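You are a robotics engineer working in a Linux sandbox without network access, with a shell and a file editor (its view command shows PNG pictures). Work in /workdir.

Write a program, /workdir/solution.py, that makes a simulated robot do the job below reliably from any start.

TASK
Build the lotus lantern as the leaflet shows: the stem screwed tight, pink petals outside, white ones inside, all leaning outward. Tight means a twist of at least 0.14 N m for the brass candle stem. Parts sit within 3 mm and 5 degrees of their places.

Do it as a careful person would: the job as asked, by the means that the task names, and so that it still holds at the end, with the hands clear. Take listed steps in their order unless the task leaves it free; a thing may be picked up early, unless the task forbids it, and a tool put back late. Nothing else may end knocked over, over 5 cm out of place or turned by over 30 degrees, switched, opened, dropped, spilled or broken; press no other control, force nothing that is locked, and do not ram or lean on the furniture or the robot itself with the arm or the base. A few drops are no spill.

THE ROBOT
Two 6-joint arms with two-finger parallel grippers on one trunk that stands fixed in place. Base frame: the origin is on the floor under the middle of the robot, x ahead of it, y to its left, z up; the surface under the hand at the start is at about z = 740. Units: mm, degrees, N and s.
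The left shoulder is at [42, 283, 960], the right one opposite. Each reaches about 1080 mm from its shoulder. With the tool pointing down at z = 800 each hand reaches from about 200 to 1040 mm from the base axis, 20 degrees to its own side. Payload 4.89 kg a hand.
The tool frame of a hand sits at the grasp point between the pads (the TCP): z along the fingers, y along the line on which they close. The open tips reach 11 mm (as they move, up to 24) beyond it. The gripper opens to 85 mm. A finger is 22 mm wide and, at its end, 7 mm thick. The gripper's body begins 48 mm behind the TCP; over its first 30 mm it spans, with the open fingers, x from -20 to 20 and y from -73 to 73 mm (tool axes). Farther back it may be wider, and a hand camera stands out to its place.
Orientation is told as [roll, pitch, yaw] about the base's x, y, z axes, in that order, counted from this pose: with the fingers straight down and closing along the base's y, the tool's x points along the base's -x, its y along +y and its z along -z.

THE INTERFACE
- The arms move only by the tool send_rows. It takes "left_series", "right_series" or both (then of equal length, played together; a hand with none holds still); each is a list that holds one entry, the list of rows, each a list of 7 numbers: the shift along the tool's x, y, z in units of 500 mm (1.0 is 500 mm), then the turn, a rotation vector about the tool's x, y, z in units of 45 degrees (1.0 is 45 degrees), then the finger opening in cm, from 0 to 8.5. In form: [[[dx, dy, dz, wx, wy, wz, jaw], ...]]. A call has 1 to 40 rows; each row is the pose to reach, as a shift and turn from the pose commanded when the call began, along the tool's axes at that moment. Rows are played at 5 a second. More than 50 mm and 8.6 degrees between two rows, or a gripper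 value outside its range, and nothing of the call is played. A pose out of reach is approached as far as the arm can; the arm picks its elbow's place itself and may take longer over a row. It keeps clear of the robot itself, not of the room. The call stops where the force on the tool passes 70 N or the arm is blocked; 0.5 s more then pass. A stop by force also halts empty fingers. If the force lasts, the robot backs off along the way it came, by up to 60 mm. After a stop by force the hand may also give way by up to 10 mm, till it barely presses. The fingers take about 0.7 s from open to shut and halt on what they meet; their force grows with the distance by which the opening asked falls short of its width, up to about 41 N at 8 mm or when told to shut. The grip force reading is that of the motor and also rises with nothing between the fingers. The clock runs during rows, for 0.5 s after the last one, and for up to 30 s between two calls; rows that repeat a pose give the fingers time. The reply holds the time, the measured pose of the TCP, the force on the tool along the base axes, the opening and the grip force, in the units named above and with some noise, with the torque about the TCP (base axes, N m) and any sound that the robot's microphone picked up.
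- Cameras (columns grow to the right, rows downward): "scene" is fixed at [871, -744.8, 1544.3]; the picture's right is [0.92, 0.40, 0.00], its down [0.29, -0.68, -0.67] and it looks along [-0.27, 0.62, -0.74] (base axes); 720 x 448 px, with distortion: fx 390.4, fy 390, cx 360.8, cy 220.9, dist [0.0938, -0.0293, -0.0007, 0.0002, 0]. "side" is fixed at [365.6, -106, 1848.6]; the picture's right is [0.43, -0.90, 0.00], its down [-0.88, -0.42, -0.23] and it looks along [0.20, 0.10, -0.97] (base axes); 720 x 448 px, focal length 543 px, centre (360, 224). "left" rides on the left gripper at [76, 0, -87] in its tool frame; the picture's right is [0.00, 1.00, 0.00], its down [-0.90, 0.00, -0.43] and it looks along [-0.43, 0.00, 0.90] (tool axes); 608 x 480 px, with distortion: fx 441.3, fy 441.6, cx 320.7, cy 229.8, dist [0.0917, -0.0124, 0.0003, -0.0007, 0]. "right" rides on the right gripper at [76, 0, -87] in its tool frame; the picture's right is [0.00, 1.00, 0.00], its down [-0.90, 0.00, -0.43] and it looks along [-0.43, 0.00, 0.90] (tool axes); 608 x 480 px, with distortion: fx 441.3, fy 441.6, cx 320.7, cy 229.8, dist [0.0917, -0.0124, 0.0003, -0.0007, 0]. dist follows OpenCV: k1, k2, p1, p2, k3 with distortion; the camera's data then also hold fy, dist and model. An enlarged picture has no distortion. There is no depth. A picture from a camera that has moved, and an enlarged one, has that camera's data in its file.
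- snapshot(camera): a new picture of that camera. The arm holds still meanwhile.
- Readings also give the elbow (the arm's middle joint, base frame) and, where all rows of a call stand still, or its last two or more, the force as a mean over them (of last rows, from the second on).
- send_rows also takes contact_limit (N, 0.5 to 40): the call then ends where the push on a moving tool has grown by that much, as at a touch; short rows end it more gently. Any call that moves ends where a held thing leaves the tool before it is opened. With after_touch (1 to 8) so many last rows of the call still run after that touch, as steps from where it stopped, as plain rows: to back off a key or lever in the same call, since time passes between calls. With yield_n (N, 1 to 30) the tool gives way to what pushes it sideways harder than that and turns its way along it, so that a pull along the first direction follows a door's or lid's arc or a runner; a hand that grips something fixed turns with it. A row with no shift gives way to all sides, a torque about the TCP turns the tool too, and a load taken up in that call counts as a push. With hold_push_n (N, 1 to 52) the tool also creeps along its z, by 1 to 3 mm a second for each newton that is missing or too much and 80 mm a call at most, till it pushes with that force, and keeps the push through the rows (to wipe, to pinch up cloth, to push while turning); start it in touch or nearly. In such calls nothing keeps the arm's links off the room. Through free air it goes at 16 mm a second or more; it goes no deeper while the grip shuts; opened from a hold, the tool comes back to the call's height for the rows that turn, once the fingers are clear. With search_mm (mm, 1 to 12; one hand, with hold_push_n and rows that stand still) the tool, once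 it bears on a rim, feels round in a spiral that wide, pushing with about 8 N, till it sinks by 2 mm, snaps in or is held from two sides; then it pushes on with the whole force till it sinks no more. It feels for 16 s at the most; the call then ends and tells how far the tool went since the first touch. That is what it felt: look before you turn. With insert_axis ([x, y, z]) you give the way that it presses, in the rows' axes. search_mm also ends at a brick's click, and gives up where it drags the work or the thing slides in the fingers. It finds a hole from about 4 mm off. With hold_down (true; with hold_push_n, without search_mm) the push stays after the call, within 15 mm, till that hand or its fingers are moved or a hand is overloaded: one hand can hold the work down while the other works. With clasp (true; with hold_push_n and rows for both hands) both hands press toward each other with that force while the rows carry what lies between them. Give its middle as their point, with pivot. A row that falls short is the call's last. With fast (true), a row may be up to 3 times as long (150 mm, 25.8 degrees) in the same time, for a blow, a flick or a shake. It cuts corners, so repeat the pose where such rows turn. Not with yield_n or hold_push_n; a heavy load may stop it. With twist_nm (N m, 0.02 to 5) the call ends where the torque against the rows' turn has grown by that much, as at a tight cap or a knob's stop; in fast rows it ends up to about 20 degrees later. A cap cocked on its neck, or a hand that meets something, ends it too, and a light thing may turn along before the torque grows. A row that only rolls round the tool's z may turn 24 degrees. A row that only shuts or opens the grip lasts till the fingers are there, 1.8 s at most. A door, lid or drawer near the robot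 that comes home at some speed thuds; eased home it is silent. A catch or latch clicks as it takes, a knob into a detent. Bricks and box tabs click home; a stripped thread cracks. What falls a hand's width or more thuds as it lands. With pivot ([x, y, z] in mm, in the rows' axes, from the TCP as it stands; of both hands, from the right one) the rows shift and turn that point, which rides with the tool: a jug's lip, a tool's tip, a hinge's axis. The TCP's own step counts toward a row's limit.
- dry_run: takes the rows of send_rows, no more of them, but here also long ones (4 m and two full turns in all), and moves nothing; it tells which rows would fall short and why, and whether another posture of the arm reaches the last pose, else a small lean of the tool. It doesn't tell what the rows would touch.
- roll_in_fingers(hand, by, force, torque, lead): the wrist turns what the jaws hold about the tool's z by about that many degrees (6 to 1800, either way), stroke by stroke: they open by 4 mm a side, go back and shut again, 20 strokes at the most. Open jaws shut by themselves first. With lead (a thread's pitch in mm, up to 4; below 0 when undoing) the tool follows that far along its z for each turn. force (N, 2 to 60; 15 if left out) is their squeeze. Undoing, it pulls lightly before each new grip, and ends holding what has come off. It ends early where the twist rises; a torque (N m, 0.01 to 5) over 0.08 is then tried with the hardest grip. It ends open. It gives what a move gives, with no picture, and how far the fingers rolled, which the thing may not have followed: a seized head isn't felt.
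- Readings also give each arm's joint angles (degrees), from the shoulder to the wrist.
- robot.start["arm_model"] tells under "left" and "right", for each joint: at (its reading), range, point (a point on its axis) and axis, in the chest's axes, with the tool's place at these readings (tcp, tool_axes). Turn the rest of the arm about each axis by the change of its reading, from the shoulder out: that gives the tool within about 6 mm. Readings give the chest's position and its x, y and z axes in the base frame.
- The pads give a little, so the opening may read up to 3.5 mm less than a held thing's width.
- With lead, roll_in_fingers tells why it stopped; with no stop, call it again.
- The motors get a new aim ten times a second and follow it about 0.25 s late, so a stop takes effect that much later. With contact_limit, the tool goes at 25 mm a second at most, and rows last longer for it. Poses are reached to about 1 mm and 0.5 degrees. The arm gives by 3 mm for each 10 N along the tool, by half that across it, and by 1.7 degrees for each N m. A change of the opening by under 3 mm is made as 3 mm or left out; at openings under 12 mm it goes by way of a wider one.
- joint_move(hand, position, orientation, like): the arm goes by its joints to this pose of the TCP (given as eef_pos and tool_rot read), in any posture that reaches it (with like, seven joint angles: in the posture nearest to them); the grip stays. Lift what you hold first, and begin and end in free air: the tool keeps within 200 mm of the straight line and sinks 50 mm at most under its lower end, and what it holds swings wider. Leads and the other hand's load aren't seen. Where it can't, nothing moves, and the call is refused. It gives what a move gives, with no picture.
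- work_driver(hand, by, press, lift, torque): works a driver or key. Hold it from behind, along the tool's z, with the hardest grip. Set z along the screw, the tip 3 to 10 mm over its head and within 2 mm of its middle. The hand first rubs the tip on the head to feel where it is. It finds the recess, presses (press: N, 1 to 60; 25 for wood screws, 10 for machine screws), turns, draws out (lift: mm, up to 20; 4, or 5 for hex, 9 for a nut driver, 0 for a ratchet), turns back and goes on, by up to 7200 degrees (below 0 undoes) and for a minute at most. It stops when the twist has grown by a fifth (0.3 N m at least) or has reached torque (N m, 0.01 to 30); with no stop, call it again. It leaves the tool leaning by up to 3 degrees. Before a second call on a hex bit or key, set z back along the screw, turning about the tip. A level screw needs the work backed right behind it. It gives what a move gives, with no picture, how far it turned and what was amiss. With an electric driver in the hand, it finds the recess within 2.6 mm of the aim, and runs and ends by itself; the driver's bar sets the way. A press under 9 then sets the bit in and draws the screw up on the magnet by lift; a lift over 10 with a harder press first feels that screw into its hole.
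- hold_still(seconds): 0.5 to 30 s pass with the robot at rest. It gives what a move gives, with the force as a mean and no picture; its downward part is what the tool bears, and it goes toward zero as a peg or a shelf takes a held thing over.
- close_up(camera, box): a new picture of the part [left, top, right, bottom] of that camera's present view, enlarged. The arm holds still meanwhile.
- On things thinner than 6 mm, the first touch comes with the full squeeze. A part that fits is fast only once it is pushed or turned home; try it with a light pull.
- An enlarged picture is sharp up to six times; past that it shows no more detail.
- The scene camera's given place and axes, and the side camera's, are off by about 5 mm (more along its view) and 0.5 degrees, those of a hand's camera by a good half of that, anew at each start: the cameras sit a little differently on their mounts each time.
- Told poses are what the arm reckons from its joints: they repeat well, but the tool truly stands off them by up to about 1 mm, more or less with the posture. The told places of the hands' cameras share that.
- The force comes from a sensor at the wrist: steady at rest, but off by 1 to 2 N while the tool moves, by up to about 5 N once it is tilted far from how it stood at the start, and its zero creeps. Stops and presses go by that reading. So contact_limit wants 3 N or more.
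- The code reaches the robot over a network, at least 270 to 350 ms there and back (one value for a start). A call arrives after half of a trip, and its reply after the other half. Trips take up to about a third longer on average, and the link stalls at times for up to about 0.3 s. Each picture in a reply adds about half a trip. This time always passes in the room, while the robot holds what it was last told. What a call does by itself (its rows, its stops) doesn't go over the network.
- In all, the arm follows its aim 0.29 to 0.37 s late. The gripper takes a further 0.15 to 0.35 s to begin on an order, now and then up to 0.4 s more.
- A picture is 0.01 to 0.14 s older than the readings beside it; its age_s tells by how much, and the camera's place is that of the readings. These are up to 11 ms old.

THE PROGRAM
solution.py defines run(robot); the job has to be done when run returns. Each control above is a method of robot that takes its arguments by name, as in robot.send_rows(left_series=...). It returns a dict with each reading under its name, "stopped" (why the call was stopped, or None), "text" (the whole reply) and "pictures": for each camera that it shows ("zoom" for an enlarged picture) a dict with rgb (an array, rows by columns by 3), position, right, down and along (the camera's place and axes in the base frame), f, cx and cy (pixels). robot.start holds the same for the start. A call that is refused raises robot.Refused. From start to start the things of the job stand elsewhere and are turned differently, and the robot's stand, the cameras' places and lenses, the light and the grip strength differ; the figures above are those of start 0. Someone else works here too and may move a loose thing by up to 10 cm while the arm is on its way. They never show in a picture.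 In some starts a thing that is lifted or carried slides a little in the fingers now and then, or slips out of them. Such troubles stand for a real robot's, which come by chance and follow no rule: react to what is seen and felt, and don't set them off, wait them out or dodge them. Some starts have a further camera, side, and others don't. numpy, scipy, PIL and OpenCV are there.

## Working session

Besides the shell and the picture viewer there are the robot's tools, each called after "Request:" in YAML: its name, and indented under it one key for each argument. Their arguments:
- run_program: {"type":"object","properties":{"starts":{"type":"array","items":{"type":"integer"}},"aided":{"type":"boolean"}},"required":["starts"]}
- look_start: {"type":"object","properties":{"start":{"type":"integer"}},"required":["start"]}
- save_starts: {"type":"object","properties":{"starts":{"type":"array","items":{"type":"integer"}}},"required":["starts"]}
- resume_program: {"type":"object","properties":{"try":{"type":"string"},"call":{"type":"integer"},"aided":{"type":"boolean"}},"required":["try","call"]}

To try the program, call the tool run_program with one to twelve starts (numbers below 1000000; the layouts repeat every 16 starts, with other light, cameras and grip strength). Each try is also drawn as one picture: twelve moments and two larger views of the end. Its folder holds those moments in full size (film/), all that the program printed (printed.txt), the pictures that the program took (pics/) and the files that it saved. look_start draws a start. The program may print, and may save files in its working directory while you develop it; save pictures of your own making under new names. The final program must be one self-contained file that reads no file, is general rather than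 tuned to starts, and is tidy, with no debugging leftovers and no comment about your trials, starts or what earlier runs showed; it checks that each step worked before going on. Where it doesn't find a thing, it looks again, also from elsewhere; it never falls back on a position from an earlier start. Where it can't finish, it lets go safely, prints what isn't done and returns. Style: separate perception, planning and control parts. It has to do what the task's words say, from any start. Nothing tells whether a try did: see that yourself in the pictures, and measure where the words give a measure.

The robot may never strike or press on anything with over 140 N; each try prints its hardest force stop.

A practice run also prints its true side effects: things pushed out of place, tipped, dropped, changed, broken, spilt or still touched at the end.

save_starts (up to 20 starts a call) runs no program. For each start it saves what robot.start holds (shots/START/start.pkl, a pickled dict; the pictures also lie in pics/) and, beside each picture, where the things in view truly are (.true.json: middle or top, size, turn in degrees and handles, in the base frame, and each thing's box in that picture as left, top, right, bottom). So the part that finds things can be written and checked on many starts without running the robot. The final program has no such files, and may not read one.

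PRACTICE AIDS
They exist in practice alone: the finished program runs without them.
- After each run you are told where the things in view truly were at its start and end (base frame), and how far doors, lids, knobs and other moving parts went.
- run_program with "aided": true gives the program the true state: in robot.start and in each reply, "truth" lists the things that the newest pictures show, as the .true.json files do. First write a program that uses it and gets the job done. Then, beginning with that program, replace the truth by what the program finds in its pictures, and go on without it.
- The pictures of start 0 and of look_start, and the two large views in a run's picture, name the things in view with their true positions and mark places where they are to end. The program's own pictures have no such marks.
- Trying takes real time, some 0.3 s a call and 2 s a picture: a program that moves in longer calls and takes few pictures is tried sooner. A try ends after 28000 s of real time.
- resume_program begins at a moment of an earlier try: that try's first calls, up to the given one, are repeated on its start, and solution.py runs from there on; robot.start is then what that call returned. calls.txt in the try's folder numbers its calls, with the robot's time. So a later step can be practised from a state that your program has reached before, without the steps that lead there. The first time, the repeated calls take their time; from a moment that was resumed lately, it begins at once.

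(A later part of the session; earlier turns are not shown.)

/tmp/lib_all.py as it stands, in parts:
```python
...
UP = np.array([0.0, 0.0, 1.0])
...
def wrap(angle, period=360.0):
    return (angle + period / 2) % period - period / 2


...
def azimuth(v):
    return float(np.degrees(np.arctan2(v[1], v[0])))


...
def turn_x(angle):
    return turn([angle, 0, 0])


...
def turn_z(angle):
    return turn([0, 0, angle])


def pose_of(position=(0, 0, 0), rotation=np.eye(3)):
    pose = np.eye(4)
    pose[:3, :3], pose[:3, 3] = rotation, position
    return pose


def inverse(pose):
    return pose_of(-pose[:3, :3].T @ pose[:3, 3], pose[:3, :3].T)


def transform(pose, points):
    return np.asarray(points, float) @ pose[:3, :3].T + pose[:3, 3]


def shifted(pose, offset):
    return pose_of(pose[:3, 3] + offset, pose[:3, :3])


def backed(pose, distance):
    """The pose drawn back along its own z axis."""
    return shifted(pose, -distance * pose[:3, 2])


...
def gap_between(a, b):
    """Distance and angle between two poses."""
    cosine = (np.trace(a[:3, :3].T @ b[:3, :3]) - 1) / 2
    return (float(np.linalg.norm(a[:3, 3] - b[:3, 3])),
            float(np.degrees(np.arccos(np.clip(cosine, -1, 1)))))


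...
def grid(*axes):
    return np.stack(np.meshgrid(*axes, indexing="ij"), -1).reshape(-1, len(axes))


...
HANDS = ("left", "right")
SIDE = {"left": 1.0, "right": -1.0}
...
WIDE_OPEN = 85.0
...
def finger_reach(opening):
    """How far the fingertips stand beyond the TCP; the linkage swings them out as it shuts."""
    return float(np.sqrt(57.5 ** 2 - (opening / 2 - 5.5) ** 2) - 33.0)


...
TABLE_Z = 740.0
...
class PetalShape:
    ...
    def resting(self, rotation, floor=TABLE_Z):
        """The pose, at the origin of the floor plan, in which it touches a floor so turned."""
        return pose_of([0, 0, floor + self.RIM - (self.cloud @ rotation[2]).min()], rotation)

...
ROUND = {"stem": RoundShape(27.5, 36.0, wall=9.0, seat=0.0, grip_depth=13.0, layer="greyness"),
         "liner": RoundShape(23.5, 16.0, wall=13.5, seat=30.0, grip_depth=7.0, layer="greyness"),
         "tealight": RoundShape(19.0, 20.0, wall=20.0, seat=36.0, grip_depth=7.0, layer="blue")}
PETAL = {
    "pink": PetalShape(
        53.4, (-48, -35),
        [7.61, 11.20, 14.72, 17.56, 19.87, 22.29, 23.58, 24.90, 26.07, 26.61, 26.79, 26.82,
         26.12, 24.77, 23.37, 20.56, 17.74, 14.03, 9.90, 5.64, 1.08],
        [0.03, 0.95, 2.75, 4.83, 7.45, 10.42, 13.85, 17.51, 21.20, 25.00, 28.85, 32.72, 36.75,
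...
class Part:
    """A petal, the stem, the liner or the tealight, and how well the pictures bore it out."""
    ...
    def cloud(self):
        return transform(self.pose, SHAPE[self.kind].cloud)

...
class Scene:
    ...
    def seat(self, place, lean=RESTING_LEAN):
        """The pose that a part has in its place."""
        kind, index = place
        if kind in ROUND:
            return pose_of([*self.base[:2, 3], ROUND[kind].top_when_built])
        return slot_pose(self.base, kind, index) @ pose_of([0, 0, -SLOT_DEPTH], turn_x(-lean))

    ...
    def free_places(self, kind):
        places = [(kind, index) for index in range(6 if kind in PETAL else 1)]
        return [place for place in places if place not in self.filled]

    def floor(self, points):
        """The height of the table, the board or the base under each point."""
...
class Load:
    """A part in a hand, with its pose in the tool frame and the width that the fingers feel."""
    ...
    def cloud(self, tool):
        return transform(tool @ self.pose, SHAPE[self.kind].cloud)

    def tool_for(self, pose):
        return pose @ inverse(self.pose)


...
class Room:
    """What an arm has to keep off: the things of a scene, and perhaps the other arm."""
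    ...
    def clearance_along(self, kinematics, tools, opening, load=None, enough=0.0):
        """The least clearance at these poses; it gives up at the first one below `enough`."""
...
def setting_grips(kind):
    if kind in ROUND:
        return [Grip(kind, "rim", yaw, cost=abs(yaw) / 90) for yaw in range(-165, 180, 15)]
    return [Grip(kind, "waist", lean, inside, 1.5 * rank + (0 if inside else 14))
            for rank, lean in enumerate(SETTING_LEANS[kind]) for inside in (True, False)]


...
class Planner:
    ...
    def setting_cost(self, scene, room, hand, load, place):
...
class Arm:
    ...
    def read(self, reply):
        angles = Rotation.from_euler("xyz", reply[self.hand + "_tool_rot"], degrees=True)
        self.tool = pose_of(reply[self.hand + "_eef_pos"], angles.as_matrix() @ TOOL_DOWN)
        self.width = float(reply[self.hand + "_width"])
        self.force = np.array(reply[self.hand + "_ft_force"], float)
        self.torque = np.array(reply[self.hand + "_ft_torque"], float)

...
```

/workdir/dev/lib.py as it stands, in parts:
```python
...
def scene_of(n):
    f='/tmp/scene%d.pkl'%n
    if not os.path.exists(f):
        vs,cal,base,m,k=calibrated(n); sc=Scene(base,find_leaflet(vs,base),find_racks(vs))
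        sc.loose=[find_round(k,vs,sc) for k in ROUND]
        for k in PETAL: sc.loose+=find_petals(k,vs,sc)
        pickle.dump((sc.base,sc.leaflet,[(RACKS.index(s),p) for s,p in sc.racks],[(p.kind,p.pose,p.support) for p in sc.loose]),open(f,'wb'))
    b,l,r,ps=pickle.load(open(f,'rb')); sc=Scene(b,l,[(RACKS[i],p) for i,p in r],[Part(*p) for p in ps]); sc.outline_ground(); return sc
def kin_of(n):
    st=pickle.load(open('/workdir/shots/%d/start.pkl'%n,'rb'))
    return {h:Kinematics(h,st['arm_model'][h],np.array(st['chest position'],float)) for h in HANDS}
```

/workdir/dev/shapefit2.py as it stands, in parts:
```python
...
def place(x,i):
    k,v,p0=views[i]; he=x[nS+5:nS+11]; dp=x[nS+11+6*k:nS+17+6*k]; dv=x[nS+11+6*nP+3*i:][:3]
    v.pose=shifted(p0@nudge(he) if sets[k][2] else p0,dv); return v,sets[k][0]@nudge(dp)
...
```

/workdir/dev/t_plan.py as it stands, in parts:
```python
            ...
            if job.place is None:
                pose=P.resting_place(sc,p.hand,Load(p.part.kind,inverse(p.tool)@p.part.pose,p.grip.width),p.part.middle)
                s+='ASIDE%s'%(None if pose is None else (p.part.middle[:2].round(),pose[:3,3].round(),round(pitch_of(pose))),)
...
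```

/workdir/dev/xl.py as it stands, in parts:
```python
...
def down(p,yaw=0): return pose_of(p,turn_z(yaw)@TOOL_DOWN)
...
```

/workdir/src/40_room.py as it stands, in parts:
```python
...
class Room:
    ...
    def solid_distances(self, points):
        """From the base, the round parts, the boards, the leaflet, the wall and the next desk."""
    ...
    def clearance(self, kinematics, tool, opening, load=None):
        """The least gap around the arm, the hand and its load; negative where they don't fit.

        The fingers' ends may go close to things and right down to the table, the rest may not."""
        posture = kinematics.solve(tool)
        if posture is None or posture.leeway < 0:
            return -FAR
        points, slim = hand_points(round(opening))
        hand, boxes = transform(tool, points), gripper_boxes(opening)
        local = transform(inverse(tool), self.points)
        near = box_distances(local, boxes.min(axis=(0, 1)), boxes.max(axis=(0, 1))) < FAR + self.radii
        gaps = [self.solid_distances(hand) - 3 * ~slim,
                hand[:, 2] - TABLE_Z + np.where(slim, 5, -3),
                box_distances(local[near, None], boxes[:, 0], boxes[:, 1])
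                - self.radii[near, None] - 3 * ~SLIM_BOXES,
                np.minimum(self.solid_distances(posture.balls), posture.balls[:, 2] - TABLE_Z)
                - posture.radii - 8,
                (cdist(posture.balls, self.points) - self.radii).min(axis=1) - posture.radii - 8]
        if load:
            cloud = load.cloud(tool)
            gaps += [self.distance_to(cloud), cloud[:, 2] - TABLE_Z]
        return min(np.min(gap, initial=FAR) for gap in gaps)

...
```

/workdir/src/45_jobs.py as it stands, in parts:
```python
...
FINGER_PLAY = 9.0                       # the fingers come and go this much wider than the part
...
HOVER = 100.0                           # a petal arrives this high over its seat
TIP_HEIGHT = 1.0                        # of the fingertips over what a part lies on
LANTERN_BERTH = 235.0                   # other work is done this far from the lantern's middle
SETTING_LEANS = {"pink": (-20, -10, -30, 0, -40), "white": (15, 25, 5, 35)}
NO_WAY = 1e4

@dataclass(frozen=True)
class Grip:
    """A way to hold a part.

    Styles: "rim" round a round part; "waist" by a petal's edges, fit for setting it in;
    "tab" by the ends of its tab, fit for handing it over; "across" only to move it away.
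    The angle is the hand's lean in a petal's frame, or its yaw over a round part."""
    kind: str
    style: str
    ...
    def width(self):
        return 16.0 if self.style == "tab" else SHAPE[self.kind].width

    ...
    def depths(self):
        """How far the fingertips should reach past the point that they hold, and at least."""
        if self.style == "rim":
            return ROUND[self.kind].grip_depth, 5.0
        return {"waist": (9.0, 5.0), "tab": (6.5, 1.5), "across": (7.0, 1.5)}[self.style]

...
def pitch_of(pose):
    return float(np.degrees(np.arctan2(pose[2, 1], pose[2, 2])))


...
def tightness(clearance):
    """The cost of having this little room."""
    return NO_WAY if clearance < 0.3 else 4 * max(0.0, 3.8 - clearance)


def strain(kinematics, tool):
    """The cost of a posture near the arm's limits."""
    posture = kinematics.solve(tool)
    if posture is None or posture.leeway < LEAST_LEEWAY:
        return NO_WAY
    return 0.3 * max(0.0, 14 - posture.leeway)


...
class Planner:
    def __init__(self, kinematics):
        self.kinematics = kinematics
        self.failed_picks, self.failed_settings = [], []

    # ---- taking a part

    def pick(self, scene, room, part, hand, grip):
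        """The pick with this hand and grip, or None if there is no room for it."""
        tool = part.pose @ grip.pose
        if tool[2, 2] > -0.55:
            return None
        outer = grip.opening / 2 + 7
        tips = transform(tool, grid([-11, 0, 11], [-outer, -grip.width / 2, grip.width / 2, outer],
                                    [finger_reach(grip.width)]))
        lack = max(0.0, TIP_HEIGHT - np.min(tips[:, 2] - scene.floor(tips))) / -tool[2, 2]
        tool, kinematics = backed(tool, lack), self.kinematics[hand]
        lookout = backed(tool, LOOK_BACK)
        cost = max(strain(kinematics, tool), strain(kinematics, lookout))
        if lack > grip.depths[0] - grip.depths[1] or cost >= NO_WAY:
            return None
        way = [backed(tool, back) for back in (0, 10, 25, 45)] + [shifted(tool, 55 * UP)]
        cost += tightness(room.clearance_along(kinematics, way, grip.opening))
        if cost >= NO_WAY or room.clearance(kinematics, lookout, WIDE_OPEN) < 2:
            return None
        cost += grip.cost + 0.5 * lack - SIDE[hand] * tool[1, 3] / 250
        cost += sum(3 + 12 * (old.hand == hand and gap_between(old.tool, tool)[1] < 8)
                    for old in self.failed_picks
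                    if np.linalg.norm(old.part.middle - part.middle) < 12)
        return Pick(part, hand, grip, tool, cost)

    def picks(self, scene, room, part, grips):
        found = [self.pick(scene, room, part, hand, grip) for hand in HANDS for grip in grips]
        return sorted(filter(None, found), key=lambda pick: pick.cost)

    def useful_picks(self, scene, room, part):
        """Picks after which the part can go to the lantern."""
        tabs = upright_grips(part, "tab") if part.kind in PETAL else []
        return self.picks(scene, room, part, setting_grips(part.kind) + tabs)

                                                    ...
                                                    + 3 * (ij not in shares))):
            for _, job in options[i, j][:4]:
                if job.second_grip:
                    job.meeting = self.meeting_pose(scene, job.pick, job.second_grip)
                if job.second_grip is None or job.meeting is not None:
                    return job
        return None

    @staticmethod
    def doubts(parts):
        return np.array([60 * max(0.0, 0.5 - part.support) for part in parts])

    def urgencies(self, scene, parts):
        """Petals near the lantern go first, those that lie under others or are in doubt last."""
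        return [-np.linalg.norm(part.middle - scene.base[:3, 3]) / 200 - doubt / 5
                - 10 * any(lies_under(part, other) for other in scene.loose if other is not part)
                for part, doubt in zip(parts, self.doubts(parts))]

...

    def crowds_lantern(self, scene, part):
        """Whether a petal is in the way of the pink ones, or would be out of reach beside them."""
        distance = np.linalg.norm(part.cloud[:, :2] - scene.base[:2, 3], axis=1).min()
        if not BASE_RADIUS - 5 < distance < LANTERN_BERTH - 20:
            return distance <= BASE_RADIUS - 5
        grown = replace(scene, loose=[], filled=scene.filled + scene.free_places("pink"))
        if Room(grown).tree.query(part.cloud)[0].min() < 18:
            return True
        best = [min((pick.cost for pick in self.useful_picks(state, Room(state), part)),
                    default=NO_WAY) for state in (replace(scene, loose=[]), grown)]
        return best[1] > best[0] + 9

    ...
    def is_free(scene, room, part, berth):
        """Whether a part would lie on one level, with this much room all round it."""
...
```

```bash
cd /workdir && python3 - <<'P'
f='src/45_jobs.py'; s=open(f).read()
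s=s.replace('''TIP_HEIGHT = 1.0  ''','''TIP_HEIGHT = 0.7  ''')
s=s.replace('''"pink": (-20, -10, -30, 0, -40)''','''"pink": (-20, -10, -28, -35, 0, -42)''')
s=s.replace('''{"waist": (9.0, 5.0), "tab": (6.5, 1.5), "across": (7.0, 1.5)}''','''{"waist": (9.0, 2.5), "tab": (6.5, 0.3), "across": (7.0, 1.2)}''')
s=s.replace('''@dataclass
class Pick:
    part: Part
    hand: str
    grip: Grip
    tool: np.ndarray
    cost: float
''','''def tip_height(scene, tool, width):
    """How high the fingertips stay over the floor while they shut on, or leave, this width."""
    ys = np.array([width, width + FINGER_PLAY + 14]) / 2
    tips = transform(tool, grid([-11, 0, 11], np.r_[ys, -ys], [finger_reach(width)]))
    return float(np.min(tips[:, 2] - scene.floor(tips)))


@dataclass
class Pick:
    part: Part
    hand: str
    grip: Grip
    tool: np.ndarray
    cost: float

    @property
    def load(self):
        return Load(self.part.kind, inverse(self.tool) @ self.part.pose, self.grip.width)
''')
old=s[s.index("        outer = grip.opening / 2 + 7"):s.index("        tool, kinematics = backed(tool, lack)")]
s=s.replace(old,"        lack = max(0.0, TIP_HEIGHT - tip_height(scene, tool, grip.width)) / -tool[2, 2]\n")
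s=s.replace("cost += grip.cost + 0.5 * lack -","cost += grip.cost + 0.25 * lack ** 2 -")
old=s[s.index("    def crowds_lantern"):s.index("    @staticmethod\n    def is_free")]
new='''    def outlook(self, scene, part):
        """The cost of the best useful pick of a petal once the pink ones stand."""
        grown = replace(scene, filled=scene.filled + scene.free_places("pink"))
        room = Room(grown, [part])
        if room.tree.query(part.cloud)[0].min() < 18:
            return NO_WAY
        return min((pick.cost for pick in self.useful_picks(grown, room, part)), default=NO_WAY)

    def crowds_lantern(self, scene, part):
        """Whether a petal is in the way of the pink ones, or would be out of reach beside them."""
        if part not in self.crowding:
            distance = np.linalg.norm(part.cloud[:, :2] - scene.base[:2, 3], axis=1).min()
            self.crowding[part] = (distance < LANTERN_BERTH - 20
                                   and self.outlook(replace(scene, loose=[]), part) > 12)
        return self.crowding[part]

    def resting_place(self, scene, hand, load, near):
        """A free place on the table or a board where the hand can lay its load down."""
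        room, kinematics = Room(scene), self.kinematics[hand]
        if load.kind in ROUND:
            rest = pose_of((TABLE_Z + ROUND[load.kind].height) * UP)
        else:
            shape = PETAL[load.kind]
            lean = pitch_of(load.pose) + 180
            rest = shape.resting(turn_x(lean + np.clip(wrap(shape.rests[0] - lean), -48, 48)))
            rest = shifted(rest, -transform(rest, shape.waist) * [1, 1, 0])
        spots = scene.spots(25, 35)
        spots = spots[np.linalg.norm(spots[:, :2] - scene.base[:2, 3], axis=1) > LANTERN_BERTH - 35]
        spots[:, 2] = scene.floor(spots) - TABLE_Z
        spots = spots[np.argsort(np.linalg.norm(spots - near, axis=1))]
        free = room.tree.query(spots + TABLE_Z * UP)[0]
        usable = []
        for berth in (30, 16):
            for spot, yaw in itertools.product(spots[free > berth + 15], range(0, 360, 45)):
                part = Part(load.kind, pose_of(spot, turn_z(yaw)) @ rest)
                if not self.is_free(scene, room, part, berth):
                    continue
                tool = load.tool_for(part.pose)
                tool = shifted(tool, max(0.0, -tip_height(scene, tool, load.width)) * UP)
                way = [shifted(tool, up * UP) for up in (4, 30, 60)]
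                if strain(kinematics, way[0]) > 1 or room.clearance_along(
                        kinematics, way, load.width + FINGER_PLAY, enough=3) < 3:
                    continue
                usable.append((self.outlook(scene, part), part.pose))
                if usable[-1][0] < 3 or len(usable) >= 25:
                    return min(usable, key=lambda place: place[0])[1]
        return min(usable, key=lambda place: place[0])[1] if usable else None

'''
s=s.replace(old,new)
s=s.replace("        self.failed_picks, self.failed_settings = [], []\n","        self.failed_picks, self.failed_settings = [], []\n        self.crowding = {}\n")
open(f,'w').write(s)
P
sed -i 's/Load(p.part.kind,inverse(p.tool)@p.part.pose,p.grip.width)/p.load/' dev/t_plan.py
export OMP_NUM_THREADS=1
(timeout 550 python3 dev/t_plan.py 0 1 2 3 4 5 6 7 > /tmp/p0.txt 2>&1 &
timeout 550 python3 dev/t_plan.py 8 9 10 11 12 13 14 15 > /tmp/p1.txt 2>&1; wait); cat /tmp/p0.txt /tmp/p1.txt | sed 's/array//g; s/\., */,/g'
```

```text
0 16s s:Rr0(-1) l:Lr0(-1) t:Rr0(-1) w:Lt109o(1)ASIDE(([527,11.]), ([571,276,770.]), 109) p:Lw-20(-0) p:Lw-20(-1) p:Lw-20(2) p:Rw-20(1) p:Lw-35(10) p:Lw-35(11) w:Rt109o(1)>15 w:Rt109o(0)>15[2] w:Lt109o(7)>15 w:Lt121o(7)>15[9] w:Rt109o(-0)>15[9] w:Rt109o(-1)>15[9]
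1 12s s:Rr0(-1) l:Lr0(-1) t:Lr0(-0) p:Lw-20(-1) p:Lw-20(-1) p:Lw-20(-1) p:Lw-20(-1) p:Rw-20(1) p:Lw-10(7) w:Lt109o(2)>15 w:Rt109o(0)>15 w:Rt109o(-0)>15[9] w:Rt109o(0)>15[9] w:Rt109o(-1)>15[9] w:Rt109o(-0)>15[9]
2 32s s:Rr0(-1) l:Lr0(-0) t:Rr0(-0) w:Ra91o(11)ASIDE(([ 636,-169.]), ([ 645,-351,770.]), 109) w:Ra88o(-0)ASIDE(([ 807,-113.]), ([556,-85,750.]), 109) p:Lw-20(-1) p:Lw-20(-1) p:Rw-20(1) p:Lw-20(-2) p:Lw-35(16) p:Lw-35(13) w:Lt109o(2)>15 w:Rt109o(1)>15 w:Rt109o(6)>15 w:Rt109o(1)>15[9] w:Rt109o(-0)>15[9] w:Rt90o(7)ASIDE(([ 555,-257.]), ([ 684,-360,770.]), 109) w:Rt109o(6)ASIDE(([ 645,-321.]), ([ 708,-360,770.]), 109) w:Rt109o(6)ASIDE(([ 669,-321.]), ([ 708,-360,770.]), 109) w:Rt109o(6)ASIDE(([ 669,-321.]), ([ 708,-360,770.]), 109) w:Rt109o(6)ASIDE(([ 669,-321.]), ([ 708,-360,770.]), 109) w:Rt109o(6)ASIDE(([ 669,-321.]), ([ 708,-360,770.]), 109) w:Rt109o(6)ASIDE(([ 669,-321.]), ([ 708,-360,770.]), 109) w:Rt109o(6)ASIDE(([ 669,-321.]), ([ 708,-360,770.]), 109) w:Rt109o(6)ASIDE(([ 669,-321.]), ([ 708,-360,770.]), 109)
3 12s s:Rr0(-2) l:Rr0(-0) t:Lr0(-0) w:Ra92o(1)ASIDE(([ 639,-241.]), ([ 571,-400,750.]), 109) p:Lw-35(15) p:Lw-20(-1) p:Lw-20(-1) p:Lw-20(-1) p:Rw-20(1) p:Lw-35(12) w:Rt109o(1)>15 w:Rt109o(1)>15 w:Rw5(15) w:Lt109o(2)>15[9] w:Rt109o(-0)>15[9] w:Rt109o(-1)>15[9]
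4 23s s:Rr0(-0) l:Lr0(-0) t:Rr-30(-1) w:Rt109(2)ASIDE(([ 435,-241.]), ([ 472,-450,770.]), 109) p:Rw-20(-0) p:Lw-20(-0) p:Lw-20(-1) p:Lw-20(1) p:Lw-35(14) p:Lt-36o(16)ASIDE(([640,80.]), ([546,179,762.]), -48) p:Lw-28(3) w:Rt109o(1)>15 w:Rt109o(-0)>15 w:Rt97o(0)>15 w:Rt109o(6)>15[9] w:Lt109o(3)>15[9] w:La109o(7)ASIDE(([ 356,-310.]), ([ 334,-310,750.]), 109) w:Rt97o(2)>15[9]
5 15s s:Rr0(-1) l:Lr0(-0) t:Rr0(0) w:Ra109o(5)ASIDE(([ 568,-231.]), ([ 546,-450,770.]), 109) p:Lw-20(3) p:Rw-20(-0) p:Lw-20(-1) p:Lw-20(13) p:Lw-35(12) p:Lw-35(15) w:Rt109o(-0)>15 w:Rt109o(2)>15 w:Rw35(11)[9] w:Rt85o(5)>15 w:Rt109o(6)>15[9] w:Lt109o(3)>15[9]
6 17s s:Rr0(-1) l:Rr0(-0) t:Rr0(-0) w:La109o(6)ASIDE(([545,48.]), ([521,276,770.]), 109) p:Lw-20(-0) p:Lw-20(-1) p:Lw-20(-1) p:Lw-35(4) p:Rw-35(13) p:Lw-35(12) w:Rt109o(-1)>15 w:Rt109o(-0)>15[9] w:Lt109o(7)>15[9] w:Lt133(11)>15[9] w:Rt109o(2)>15[9] w:Lt109o(3)>15[9]
7 33s s:Rr0(-0) l:Lr0(-0) t:Lr0(-0) w:Rt109o(1)ASIDE(([ 632,-137.]), ([ 521,-302,770.]), 109) p:La-48o(-1)ASIDE(([627,184.]), ([506,335,762.]), -48) p:Lw-35(12) p:Lw-28(2) p:Lw-20(-1) p:Lw-20(-2) p:Lt-60o(7)ASIDE(([645,287.]), ([546,238,762.]), -48) p:Lw-28(2) STUCK pink[([520,459,754.])] w:Rt97o(2)>15 w:Rt109o(7)>15 w:Rt97o(3)>15[9] w:Rt109(1)>15[9] w:Lt133o(9)>15[9] w:Ra109o(5)ASIDE(([ 356,-153.]), ([412,-85,750.]), 109) w:Rt109o(2)>15[9]
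8 27s s:Rr0(-0) l:Lr0(-0) t:Rr0(-0) w:Rt109o(1)ASIDE(([ 816,-111.]), ([ 818,-204,750.]), 109) p:Lw-20(-1) p:Lw-20(-1) p:Lw-20(-1) p:Lw-35(11) p:Lw-42(6)[10] p:Lt-60o(8)ASIDE(([530,187.]), ([685,261,762.]), -48) p:Lw-28(2) w:Rt109o(1)>15 w:Rt109o(1)>15 w:Rt109o(0)>15[9] w:Rt109o(-1)>15[9] w:Ra109o(5)ASIDE(([ 455,-177.]), ([496,-69,750.]), 109) w:Lt109o(2)>15[9] w:Ra109o(4)ASIDE(([ 507,-220.]), ([ 645,-351,770.]), 109) w:Lt85o(19)>15[9]
9 39s s:Rr0(-1) l:Rr0(-0) t:Lr0(-0) w:Rt109o(1)ASIDE(([ 744,-228.]), ([ 694,-425,770.]), 109) p:Lw-20(-0) p:Lw-20(-1) p:Lw-20(-1) p:Lw-42(7)[10] p:La-72o(4)ASIDE(([494,16.]), ([660,82,762.]), -48) p:Lw-28(2) p:La-37o(12)ASIDE(([644,234.]), ([645,139,762.]), -48) p:Lw-28(2) w:Lt109o(3)>15 w:Rt109(1)>15 w:Rt109o(-1)>15 w:Rt109o(-0)>15[9] w:Rt109o(6)>15[9] w:Ra93o(-2)ASIDE(([ 542,-472.]), ([ 708,-458,770.]), 109) w:Rt109o(6)ASIDE(([ 669,-419.]), ([ 708,-458,770.]), 109) w:Rt109o(6)ASIDE(([ 669,-419.]), ([ 708,-458,770.]), 109) w:Rt109o(6)ASIDE(([ 669,-419.]), ([ 708,-458,770.]), 109) w:Rt109o(6)ASIDE(([ 669,-419.]), ([ 708,-458,770.]), 109) w:Rt109o(6)ASIDE(([ 669,-419.]), ([ 708,-458,770.]), 109) w:Rt109o(6)ASIDE(([ 669,-419.]), ([ 708,-458,770.]), 109) w:Rt109o(6)ASIDE(([ 669,-419.]), ([ 708,-458,770.]), 109)
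10 10s s:Rr0(-0) l:Lr0(-1) t:Rr0(-0) p:Rw-20(0) p:Lw-35(10) p:Lw-20(-1) p:Lw-35(13) p:Lw-35(18) p:Lw-35(16) w:Rt109o(0)>15 w:Lt109o(3)>15 w:Lt121o(7)>15[9] w:Rt92o(6)>15 w:Rt109o(-0)>15[9] w:Rt109o(-1)>15[9]
11 14s s:Rr0(-0) l:Lr0(-1) t:Lr0(-0) w:Ra109o(5)ASIDE(([ 503,-141.]), ([ 521,-351,770.]), 109) p:Lw-20(-1)ASIDE(([595,197.]), ([660,205,762.]), -48) p:Lw-35(12) p:Lw-28(2) p:Rw-20(1) p:Lw-20(-0) p:Lw-28(2) p:Lw-35(12) w:Rw35(12) w:Rt109o(1)>15 w:Rt97o(1)>15[9] w:Rt109o(6)>15[9] w:Rt109o(-0)>15[9] w:Rt109o(-0)>15[9]
12 11s s:Rr0(-1) l:Rr0(-0) t:Lr0(-0) p:Lw-35(13) p:Lw-20(-1) p:Lw-28(2) p:Lw-20(-2) p:Rw-20(2) p:Rw-35(17) w:Rt109o(1)>15 w:Rt133o(6)>15 w:Rt109o(0)>15[9] w:Rt109o(0)>15[9] w:Lt109o(3)>15[9] w:Rt91o(7)>15[9]
13 13s s:Rr0(-0) l:Lr0(-1) t:Rr0(-1) w:Lt109o(1)ASIDE(([414,93.]), ([334,137,750.]), 109) p:Rw-20(1) p:Lw-20(-1) p:Lw-20(-1) p:Lw-35(9) p:Lw-10(3) p:Lw-35(10) w:Rw35(12) w:Lt109o(1)>15 w:Rt109o(1)>15[9] w:Lt109o(2)>15[9] w:Rt109o(-0)>15[9] w:Lt93o(9)>15[9]
14 52s s:Rr0(-0) l:Lr0(-0) t:Lr-30(-0) p:Rw-20(1) p:Lw-20(-1) p:Lw-35(13) p:Lw-35(6) p:Lt-60o(6)ASIDE(([641,414.]), ([595,262,762.]), -48) p:Lw-28(2) p:Lt-60o(8)ASIDE(([675,139.]), ([555,261,762.]), -48) p:Lw-28(2) w:Rt109o(1)>15 w:Rt109o(1)>15 w:Rt109o(1)>15[9] w:Rt109o(0)>15[9] w:Rt97o(2)>15[9] w:Rt109o(0)>15[9]
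15 38s s:Rr0(-0) l:Lr0(-1) t:Rr0(-0) w:Rt109o(1)ASIDE(([ 861,-146.]), ([ 744,-450,770.]), 109) p:Lw-20(-0) p:Lw-20(-1) p:Lw-35(15) p:Lw-35(19) p:Rt-60o(8)ASIDE(([641,31.]), ([679,163,762.]), -48) p:Rw-28(3) STUCK pink[([751,25,754.])] w:Lt109o(2)>15 w:Rt109o(0)>15[9] w:Rt109o(6)>5[1] w:Lt109o(3)>15[9] w:Rt109o(-1)>15[9] w:Rt92o(6)>15[9]
```

```bash
cd /workdir && python3 - <<'P'
f='src/45_jobs.py'; s=open(f).read()
old=s[s.index("@dataclass\nclass Pick:"):s.index("@dataclass\nclass Job:")]
s=s.replace(old,'''@dataclass
class Pick:
    """Where a hand shuts on a part, and how it then holds it."""
    part: Part
    hand: str
    grip: Grip
    tool: np.ndarray
    load: Load
    cost: float


''')
old=s[s.index("        way = [backed(tool, back) for back in (0, 10, 25, 45)]"):s.index("    def picks(")]
s=s.replace(old,'''        load = Load(part.kind, inverse(tool) @ part.pose, grip.width)

        def room_at(pose):
            way = [backed(pose, back) for back in (0, 10, 25, 45)] + [shifted(pose, 55 * UP)]
            return room.clearance_along(kinematics, way, grip.opening, enough=-3)

        clearance = room_at(tool)
        if -3 < clearance < 2.5:            # it may fit with one finger close to the part
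            sidesteps = [shifted(tool, side * tool[:3, 1]) for side in (0, -3, 3)]
            gaps = [clearance] + [room_at(pose) - 1 for pose in sidesteps[1:]]
            tool, clearance = sidesteps[int(np.argmax(gaps))], max(gaps)
        cost += tightness(clearance)
        if cost >= NO_WAY or room.clearance(kinematics, lookout, WIDE_OPEN) < 2:
            return None
        cost += grip.cost + 0.25 * lack ** 2 - SIDE[hand] * tool[1, 3] / 250
        cost += sum(3 + 12 * (old.hand == hand and gap_between(old.tool, tool)[1] < 8)
                    for old in self.failed_picks
                    if np.linalg.norm(old.part.middle - part.middle) < 12)
        return Pick(part, hand, grip, tool, load, cost)

''')
s=s.replace("return NO_WAY if clearance < 0.3 else","return NO_WAY if clearance < 0 else")
s=s.replace('''    def outlook(self, scene, part):
        """The cost of the best useful pick of a petal once the pink ones stand."""
        grown = replace(scene, filled=scene.filled + scene.free_places("pink"))
        room = Room(grown, [part])
        if room.tree.query(part.cloud)[0].min() < 18:
            return NO_WAY
        return min((pick.cost for pick in self.useful_picks(grown, room, part)), default=NO_WAY)
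''','''    def outlook(self, scene, part):
        """For each hand, the cost of its best useful pick of a part once the pink petals stand."""
        grown = replace(scene, filled=scene.filled + scene.free_places("pink"))
        room = Room(grown, [part])
        crowded = room.tree.query(part.cloud)[0].min() < 18
        picks = [] if crowded else self.useful_picks(grown, room, part)
        return [min([30.0] + [pick.cost for pick in picks if pick.hand == hand]) for hand in HANDS]
''')
s=s.replace('''            self.crowding[part] = (distance < LANTERN_BERTH - 20
                                   and self.outlook(replace(scene, loose=[]), part) > 12)
''','''            self.crowding[part] = (distance < LANTERN_BERTH - 20 and min(
                self.outlook(replace(scene, loose=[]), part)) > 17)
''')
old=s[s.index("        spots = scene.spots(25, 35)"):s.index("    @staticmethod\n    def is_free")]
s=s.replace(old,'''        spots = scene.spots(25, 35)
        spots = spots[np.linalg.norm(spots[:, :2] - scene.base[:2, 3], axis=1) > LANTERN_BERTH - 35]
        spots[:, 2] = scene.floor(spots) - TABLE_Z
        spots = spots[np.argsort(np.linalg.norm(spots - near, axis=1) / 2 + np.abs(spots[:, 1])
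                                 + 8 * spots[:, 2])]
        free = room.tree.query(spots + TABLE_Z * UP)[0]
        usable = []
        for berth in (30, 16):
            for spot, yaw in itertools.product(spots[free > berth + 15], range(0, 360, 45)):
                part = Part(load.kind, pose_of(spot, turn_z(yaw)) @ rest)
                if not self.is_free(scene, room, part, berth):
                    continue
                tool = load.tool_for(part.pose)
                tool = shifted(tool, max(0.0, -tip_height(scene, tool, load.width)) * UP)
                way = [shifted(tool, up * UP) for up in (4, 30, 60)]
                if strain(kinematics, way[0]) > 1 or room.clearance_along(
                        kinematics, way, load.width + FINGER_PLAY, enough=3) < 3:
                    continue
                costs = self.outlook(scene, part)
                usable.append((2 * min(costs) + max(costs), part.pose))
                if usable[-1][0] < 9 or len(usable) >= 30:
                    return min(usable, key=lambda place: place[0])[1]
        return min(usable, key=lambda place: place[0])[1] if usable else None

''')
open(f,'w').write(s)
f='src/40_room.py'; s=open(f).read()
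s=s.replace('''        gaps = [self.solid_distances(hand) - 3 * ~slim,
                hand[:, 2] - TABLE_Z + np.where(slim, 5, -3),
''','''        hand[slim, 2] += 4
        gaps = [np.minimum(self.solid_distances(hand), hand[:, 2] - TABLE_Z) - 3 * ~slim,
''')
open(f,'w').write(s)
P
export OMP_NUM_THREADS=1
(timeout 550 python3 dev/t_plan.py 0 1 2 3 4 5 6 7 > /tmp/p0.txt 2>&1 &
timeout 550 python3 dev/t_plan.py 8 9 10 11 12 13 14 15 > /tmp/p1.txt 2>&1; wait); cat /tmp/p0.txt /tmp/p1.txt | sed 's/array//g; s/\., */,/g; s/s:.*t:[LR]r-*[0-9]*([-0-9]*)//; s/p:Lw-20([-0-9]) //g; s/p:Lw-20(-[0-9]) //g; s/w:Rt109o(-*[0-2])>15\(\[9\]\)* *//g'
```

```text
0 16s  w:Lt109o(1)ASIDE(([527,11.]), ([ 610,-134,750.]), 109) p:Rw-20(1) p:Lw-35(5) p:Lw-35(6) w:Rt97o(2)>15 [2] w:Lt121o(7)>15[9] 
1 13s  p:Rw-20(1) p:Lw0(6) w:Lt109o(2)>15 
2 18s  w:Ra91o(11)ASIDE(([ 636,-169.]), ([546,54,750.]), 109) w:Ra88o(-0)ASIDE(([ 807,-113.]), ([ 532,-138,750.]), 109) p:Rw-20(1) p:Lw-35(11) p:Lw-35(9) w:Lt109o(2)>15 w:Lt109o(1)>15 w:Rt90o(7)ASIDE(([ 555,-257.]), ([546,54,750.]), 109) w:Lt109o(1)ASIDE(([546,-1.]), ([546,54,750.]), 109) w:Lt109o(1)ASIDE(([546,-1.]), ([546,54,750.]), 109) w:Lt109o(1)ASIDE(([546,-1.]), ([546,54,750.]), 109) w:Lt109o(1)ASIDE(([546,-1.]), ([546,54,750.]), 109) w:Lt109o(1)ASIDE(([546,-1.]), ([546,54,750.]), 109) w:Lt109o(1)ASIDE(([546,-1.]), ([546,54,750.]), 109) w:Lt109o(1)ASIDE(([546,-1.]), ([546,54,750.]), 109) w:Lt109o(1)ASIDE(([546,-1.]), ([546,54,750.]), 109)
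3 16s  w:Ra92o(1)ASIDE(([ 639,-241.]), ([793,128,750.]), 109) p:Lw-28(12) p:Lw-35(7) p:Rw-20(1) w:Lt109o(1)>15[9] w:Rt109(2)>15[9] w:Rw25(15)[9] 
4 24s  w:Rt109(2)ASIDE(([ 435,-241.]), ([373,54,750.]), 109) p:Rw-20(-0) p:Lw-35(10) p:Lt-36o(16)ASIDE(([640,80.]), ([669,16,742.]), -48) w:Lt109o(1)>15 w:Lt109o(3)>15 w:Rt97o(0)>15[9] w:La109o(7)ASIDE(([ 356,-310.]), ([373,54,750.]), 109) w:Lt109o(1)>15[9]
5 20s  w:Ra109o(5)ASIDE(([ 568,-231.]), ([398,-69,750.]), 109) p:Rw-20(-0) p:Lw-35(8) p:Lw-20(13) p:Lw-35(11) w:Rw35(11)[9] w:Lt109o(3)>15[9] w:Rt97o(3)>15[9]
6 18s  w:La109o(6)ASIDE(([545,48.]), ([398,79,750.]), 109) p:Rw-35(8) p:Lw-35(7) w:Lt109o(1)>15 w:Lt133(11)>15[9] w:Lt109o(3)>15[9]
7 32s  w:Rt109o(1)ASIDE(([ 632,-137.]), ([669,-69,750.]), 109) p:La-48o(-1)ASIDE(([627,184.]), ([ 546,-279,762.]), -48) p:Lw-35(7) p:Rw-20(-1) p:Lt-60o(7)ASIDE(([645,287.]), ([506,310,762.]), -48) STUCK pink[([520,459,754.])] w:Rt97o(2)>15 w:Rt97o(3)>15[9] w:Rt109(1)>15[9] w:Lt133o(9)>15[9] w:Ra109o(5)ASIDE(([ 356,-153.]), ([318,-75,750.]), 109) 
8 29s  w:Rt109o(1)ASIDE(([ 816,-111.]), ([482,14,750.]), 109) p:Lw-35(6) p:Lw-42(6)[10] p:Lt-60o(8)ASIDE(([530,187.]), ([481,113,742.]), -48) p:Lw-35(4) w:Lt109o(1)>15 w:Ra109o(5)ASIDE(([ 455,-177.]), ([466,-25,750.]), 109) w:Lt109o(2)>15[9] w:Ra109o(4)ASIDE(([ 507,-220.]), ([466,-25,750.]), 109) 
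9 24s  w:Rt109o(1)ASIDE(([ 744,-228.]), ([842,-20,750.]), 109) p:Lw-42(7)[10] p:La-72o(4)ASIDE(([494,16.]), ([858,89,742.]), -48) p:La-37o(7)ASIDE(([644,234.]), ([858,89,742.]), -48) w:Lt109o(3)>15 w:Rt109(1)>15[9] w:Ra93o(-2)ASIDE(([ 542,-472.]), ([842,54,750.]), 109) w:Lt109o(1)>15[9]
10 13s  p:Rw-20(0) p:Lw-35(9) p:Lw-35(13) p:Lw-35(11) w:Lt109o(3)>15 w:Lt121o(7)>15[9] w:Rt92o(6)>15 
11 12s  w:Ra109o(5)ASIDE(([ 503,-141.]), ([447,30,750.]), 109) p:Rw-20(1) p:Lw-28(2) p:Lw-35(7) p:Lw-35(7) w:Lt97o(2)>15 w:Rw35(12) w:Rt97o(1)>15[9] 
12 13s  p:Lw-35(8) p:Lw-28(2) p:Rw-20(2) p:Rw-35(12) w:Rt133o(6)>15 w:Lt109o(3)>15[9] w:Rt91o(7)>15[9]
13 15s  w:Lt109o(1)ASIDE(([414,93.]), ([334,137,750.]), 109) p:Rw-20(1) p:Lw-35(5) p:Lw-10(3) w:Rw35(12) w:Lt109o(1)>15 w:Lt109o(2)>15[9] w:Lt93o(9)>15[9]
14 56s  p:Rw-20(1) p:Lw-35(8) p:Lw-35(6) p:Lt-60o(6)ASIDE(([641,414.]), ([422,155,742.]), -48) p:Lw-42(8)[10] p:Lt-60o(8)ASIDE(([675,139.]), ([422,155,742.]), -48) p:Lw-42(8)[10] w:Rt97o(2)>15[9] 
15 48s  w:Rt109o(1)ASIDE(([ 861,-146.]), ([744,177,770.]), 109) p:Rt-60o(19)ASIDE(([751,25.]), ([ 694,-427,762.]), -48) p:Rw-20(-1) p:Lw-35(10) p:Lw-35(14) p:Rt-60o(8)ASIDE(([641,31.]), ([ 694,-427,762.]), -48) p:Rw-20(-1) w:Lt109o(2)>15 w:Lt109o(1)>15 w:Lt109o(3)>15[9] w:Rt92o(6)>15[9]
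```

```bash
cd /workdir && export OMP_NUM_THREADS=1 && cat > /tmp/d2.py <<'P'
exec(open('/workdir/dev/lib.py').read())
for n in range(16):
    sc=scene_of(n); P=Planner(kin_of(n)); sc.loose=[]
    x=transform(inverse(sc.leaflet),sc.base[:3,3])
    print(n,sc.base[:2,3].round(),'leaflet at',x[:2].round())
    for kind in PETAL:
        out=[]
        for i in range(6):
            sc.filled=[(k,0) for k in ROUND]+[('pink',j) for j in range(6) if kind=='white' or j!=i]+[('white',j) for j in range(6) if kind=='white' and j!=i]
            room=Room(sc); s='%4d:'%azimuth(sc.seat((kind,i))[:3,1])
            for h in HANDS:
                c,g=min([(P.setting_cost(sc,room,h,g.load,(kind,i))+g.cost,g) for g in setting_grips(kind)],key=lambda a:a[0])
                s+=(' %s%d%s=%.0f'%(h[0],g.angle,'' if g.camera_inside else 'o',c) if c<1000 else ' %s---'%h[0])
            out.append(s)
        print('   ',' |'.join(out))
P
python3 /tmp/d2.py
```

```text
0 [703. -14.] leaflet at [-120.  127.]
      35: l-20=0 r-20=0 |  95: l-20=0 r-20=0 | 155: l-20o=14 r-20=0 |-144: l-20=0 r-20=2 | -84: l-20=0 r-20=0 | -24: l-20=0 r-20=0
      65: l15=9 r15=9 | 125: l15=9 r15=9 |-174: l15=9 r15=9 |-114: l15=9 r15=9 | -54: l--- r15=9 |   5: l15=10 r15=10
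1 [667. -20.] leaflet at [-162.   80.]
      39: l-20=0 r-20=0 |  99: l-20=0 r-20=0 | 159: l-20o=14 r-20=0 |-140: l-20=0 r-20=1 | -80: l-20=0 r-20=0 | -20: l-20=0 r-20=0
      69: l15=9 r15=9 | 129: l15=9 r15=9 |-170: l15=9 r15=10 |-110: l15=9 r15=9 | -50: l15=10 r15=9 |   9: l15=9 r15=9
2 [764. -13.] leaflet at [-164.  -41.]
      31: l-20=0 r-20=0 |  91: l-20=0 r-20=0 | 151: l-20o=14 r-20=0 |-148: l-20=0 r-20=3 | -88: l-20=0 r-20=0 | -28: l-20=0 r-20=0
      61: l15=9 r--- | 121: l15=9 r15=9 |-178: l15=9 r15=9 |-118: l15=9 r15=9 | -58: l--- r15=9 |   1: l--- r---
3 [647. -65.] leaflet at [-187. -134.]
      29: l-20=0 r-20=0 |  89: l-20=0 r-20=0 | 149: l-20o=14 r-20=0 |-150: l-20=0 r-20=3 | -90: l-20=0 r-20=0 | -30: l-20=0 r-20=0
      59: l15=9 r15=9 | 119: l15=9 r15=9 | 179: l15=9 r15=9 |-120: l15=9 r15=9 | -60: l15=12 r15=9 |   0: l15=9 r15=9
4 [ 548. -115.] leaflet at [-188.   48.]
      30: l-20=0 r-20=0 |  90: l-20=0 r-20=0 | 150: l0=9 r-20=0 |-149: l-20=0 r-20=3 | -89: l-20=0 r-20=0 | -29: l-20=0 r-20=0
      60: l15=9 r15=9 | 120: l15=9 r15=9 |-179: l15=9 r15=9 |-119: l15=9 r15=9 | -59: l15=9 r15=9 |   0: l15=9 r15=9
5 [597. -88.] leaflet at [-117. -136.]
      29: l-20=0 r-20=0 |  89: l-20=0 r-20=0 | 149: l-20o=14 r-20=0 |-150: l-20=0 r-20=3 | -90: l-20=0 r-20=0 | -30: l-20=0 r-20=0
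      59: l15=9 r15=9 | 119: l15=9 r15=9 | 179: l15=9 r15=9 |-120: l15=9 r15=9 | -60: l15=9 r15=9 |   0: l15=9 r15=9
6 [ 557. -104.] leaflet at [-176.  -40.]
      39: l-20=0 r-20=0 |  99: l-20=0 r-20=0 | 159: l-20=2 r-20=0 |-140: l-20=0 r-20=0 | -80: l-20=0 r-20=0 | -20: l-20=0 r-20=0
      69: l15=9 r15=9 | 129: l15=9 r15=9 |-170: l15=9 r15=11 |-110: l15=9 r15=9 | -50: l15=9 r15=9 |   9: l15=9 r15=9
7 [547.  35.] leaflet at [-186.  -19.]
      29: l-20=0 r-20=0 |  89: l-20=0 r-20=0 | 149: l-20o=14 r-20=0 |-150: l-20=0 r-20o=14 | -90: l-20=0 r-20=0 | -30: l-20=0 r-20=0
      59: l15=9 r15=9 | 119: l15=9 r15=9 | 179: l15=9 r15=9 |-120: l15=9 r15=9 | -60: l15=9 r15=9 |   0: l15=9 r15=9
8 [717.  26.] leaflet at [-186.   92.]
       7: l-20=0 r-20=0 |  67: l-20=0 r-20=0 | 127: l-20=0 r-20=0 |-172: l-20=0 r-20=1 |-112: l-20=0 r-20=0 | -52: l-20=0 r-20=0
      37: l15=9 r--- |  97: l15=9 r15=9 | 157: l15o=23 r15=9 |-142: l15=9 r15=10 | -82: l15=9 r15=9 | -22: l--- r15=9
9 [638. -85.] leaflet at [-260. -103.]
      -1: l-20=0 r-20=0 |  58: l-20=0 r-20=0 | 118: l-20=0 r-20=0 | 178: l-20=0 r-20=0 |-121: l-20=0 r-20=0 | -61: l-20=0 r-20=0
      28: l15=9 r15=9 |  88: l15=9 r15=9 | 148: l15o=23 r15=9 |-151: l15=9 r15=11 | -91: l15=9 r15=9 | -31: l--- r15=9
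10 [ 701. -135.] leaflet at [-172.    5.]
      31: l-20=0 r-20=0 |  91: l-20=0 r-20=0 | 151: l-20o=14 r-20=0 |-148: l-20=0 r-20=1 | -88: l-20=0 r-20=0 | -28: l-20=0 r-20=0
      61: l15=9 r15=9 | 121: l15=9 r15=9 |-178: l15=9 r15=10 |-118: l15=9 r15=9 | -58: l--- r15=9 |   1: l--- r15=9
11 [641.  31.] leaflet at [-164.   21.]
      39: l-20=0 r-20=0 |  99: l-20=0 r-20=0 | 159: l-20o=14 r-20=0 |-140: l-20=0 r-20=2 | -80: l-20=0 r-20=0 | -20: l-20=0 r-20=0
      69: l15=9 r15=9 | 129: l15=9 r15=9 |-170: l15=9 r15=9 |-110: l15=9 r15=9 | -50: l15=9 r15=9 |   9: l15=9 r15=9
12 [644.  -9.] leaflet at [-170.  -25.]
      54: l-20=0 r-20=0 | 114: l-20=0 r-20=0 | 174: l-20=0 r-20=0 |-125: l-20=0 r-20=0 | -65: l-20=0 r-20=0 |  -5: l-20=0 r-20=0
      84: l15=9 r15=9 | 144: l15=11 r15=9 |-155: l15=9 r15o=23 | -95: l15=9 r15=9 | -35: l15=9 r15=9 |  24: l15=9 r15=9
13 [561. -10.] leaflet at [-141.   37.]
      16: l-20=0 r-20=0 |  76: l-20=0 r-20=0 | 136: l-20=2 r-20=0 |-163: l-20=0 r-20=3 |-103: l-20=0 r-20=0 | -43: l-20=0 r-20=0
      46: l15=9 r15=9 | 106: l15=9 r15=9 | 166: l15=9 r15=9 |-133: l15=9 r15=9 | -73: l15=9 r15=9 | -13: l15=9 r15=9
14 [597. -15.] leaflet at [-177.  -43.]
      30: l-20=0 r-20=0 |  90: l-20=0 r-20=0 | 150: l-20o=14 r-20=0 |-149: l-20=0 r-20o=14 | -89: l-20=0 r-20=0 | -29: l-20=0 r-20=0
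      60: l15=9 r15=9 | 120: l15=9 r15=9 |-179: l15=9 r15=9 |-119: l15=9 r15=9 | -59: l15=9 r15=9 |   0: l15=9 r15=9
15 [ 747. -115.] leaflet at [-225.  105.]
      30: l-20=0 r-20=0 |  90: l-20=0 r-20=0 | 150: l-10o=16 r-20=0 |-149: l-20=0 r-20=1 | -89: l-20=0 r-20=0 | -29: l-20=0 r-20=0
      60: l15=9 r15=9 | 120: l15=9 r15=9 |-179: l15=9 r15=10 |-119: l--- r15=9 | -59: l--- r15=9 |   0: l--- r15=9
```

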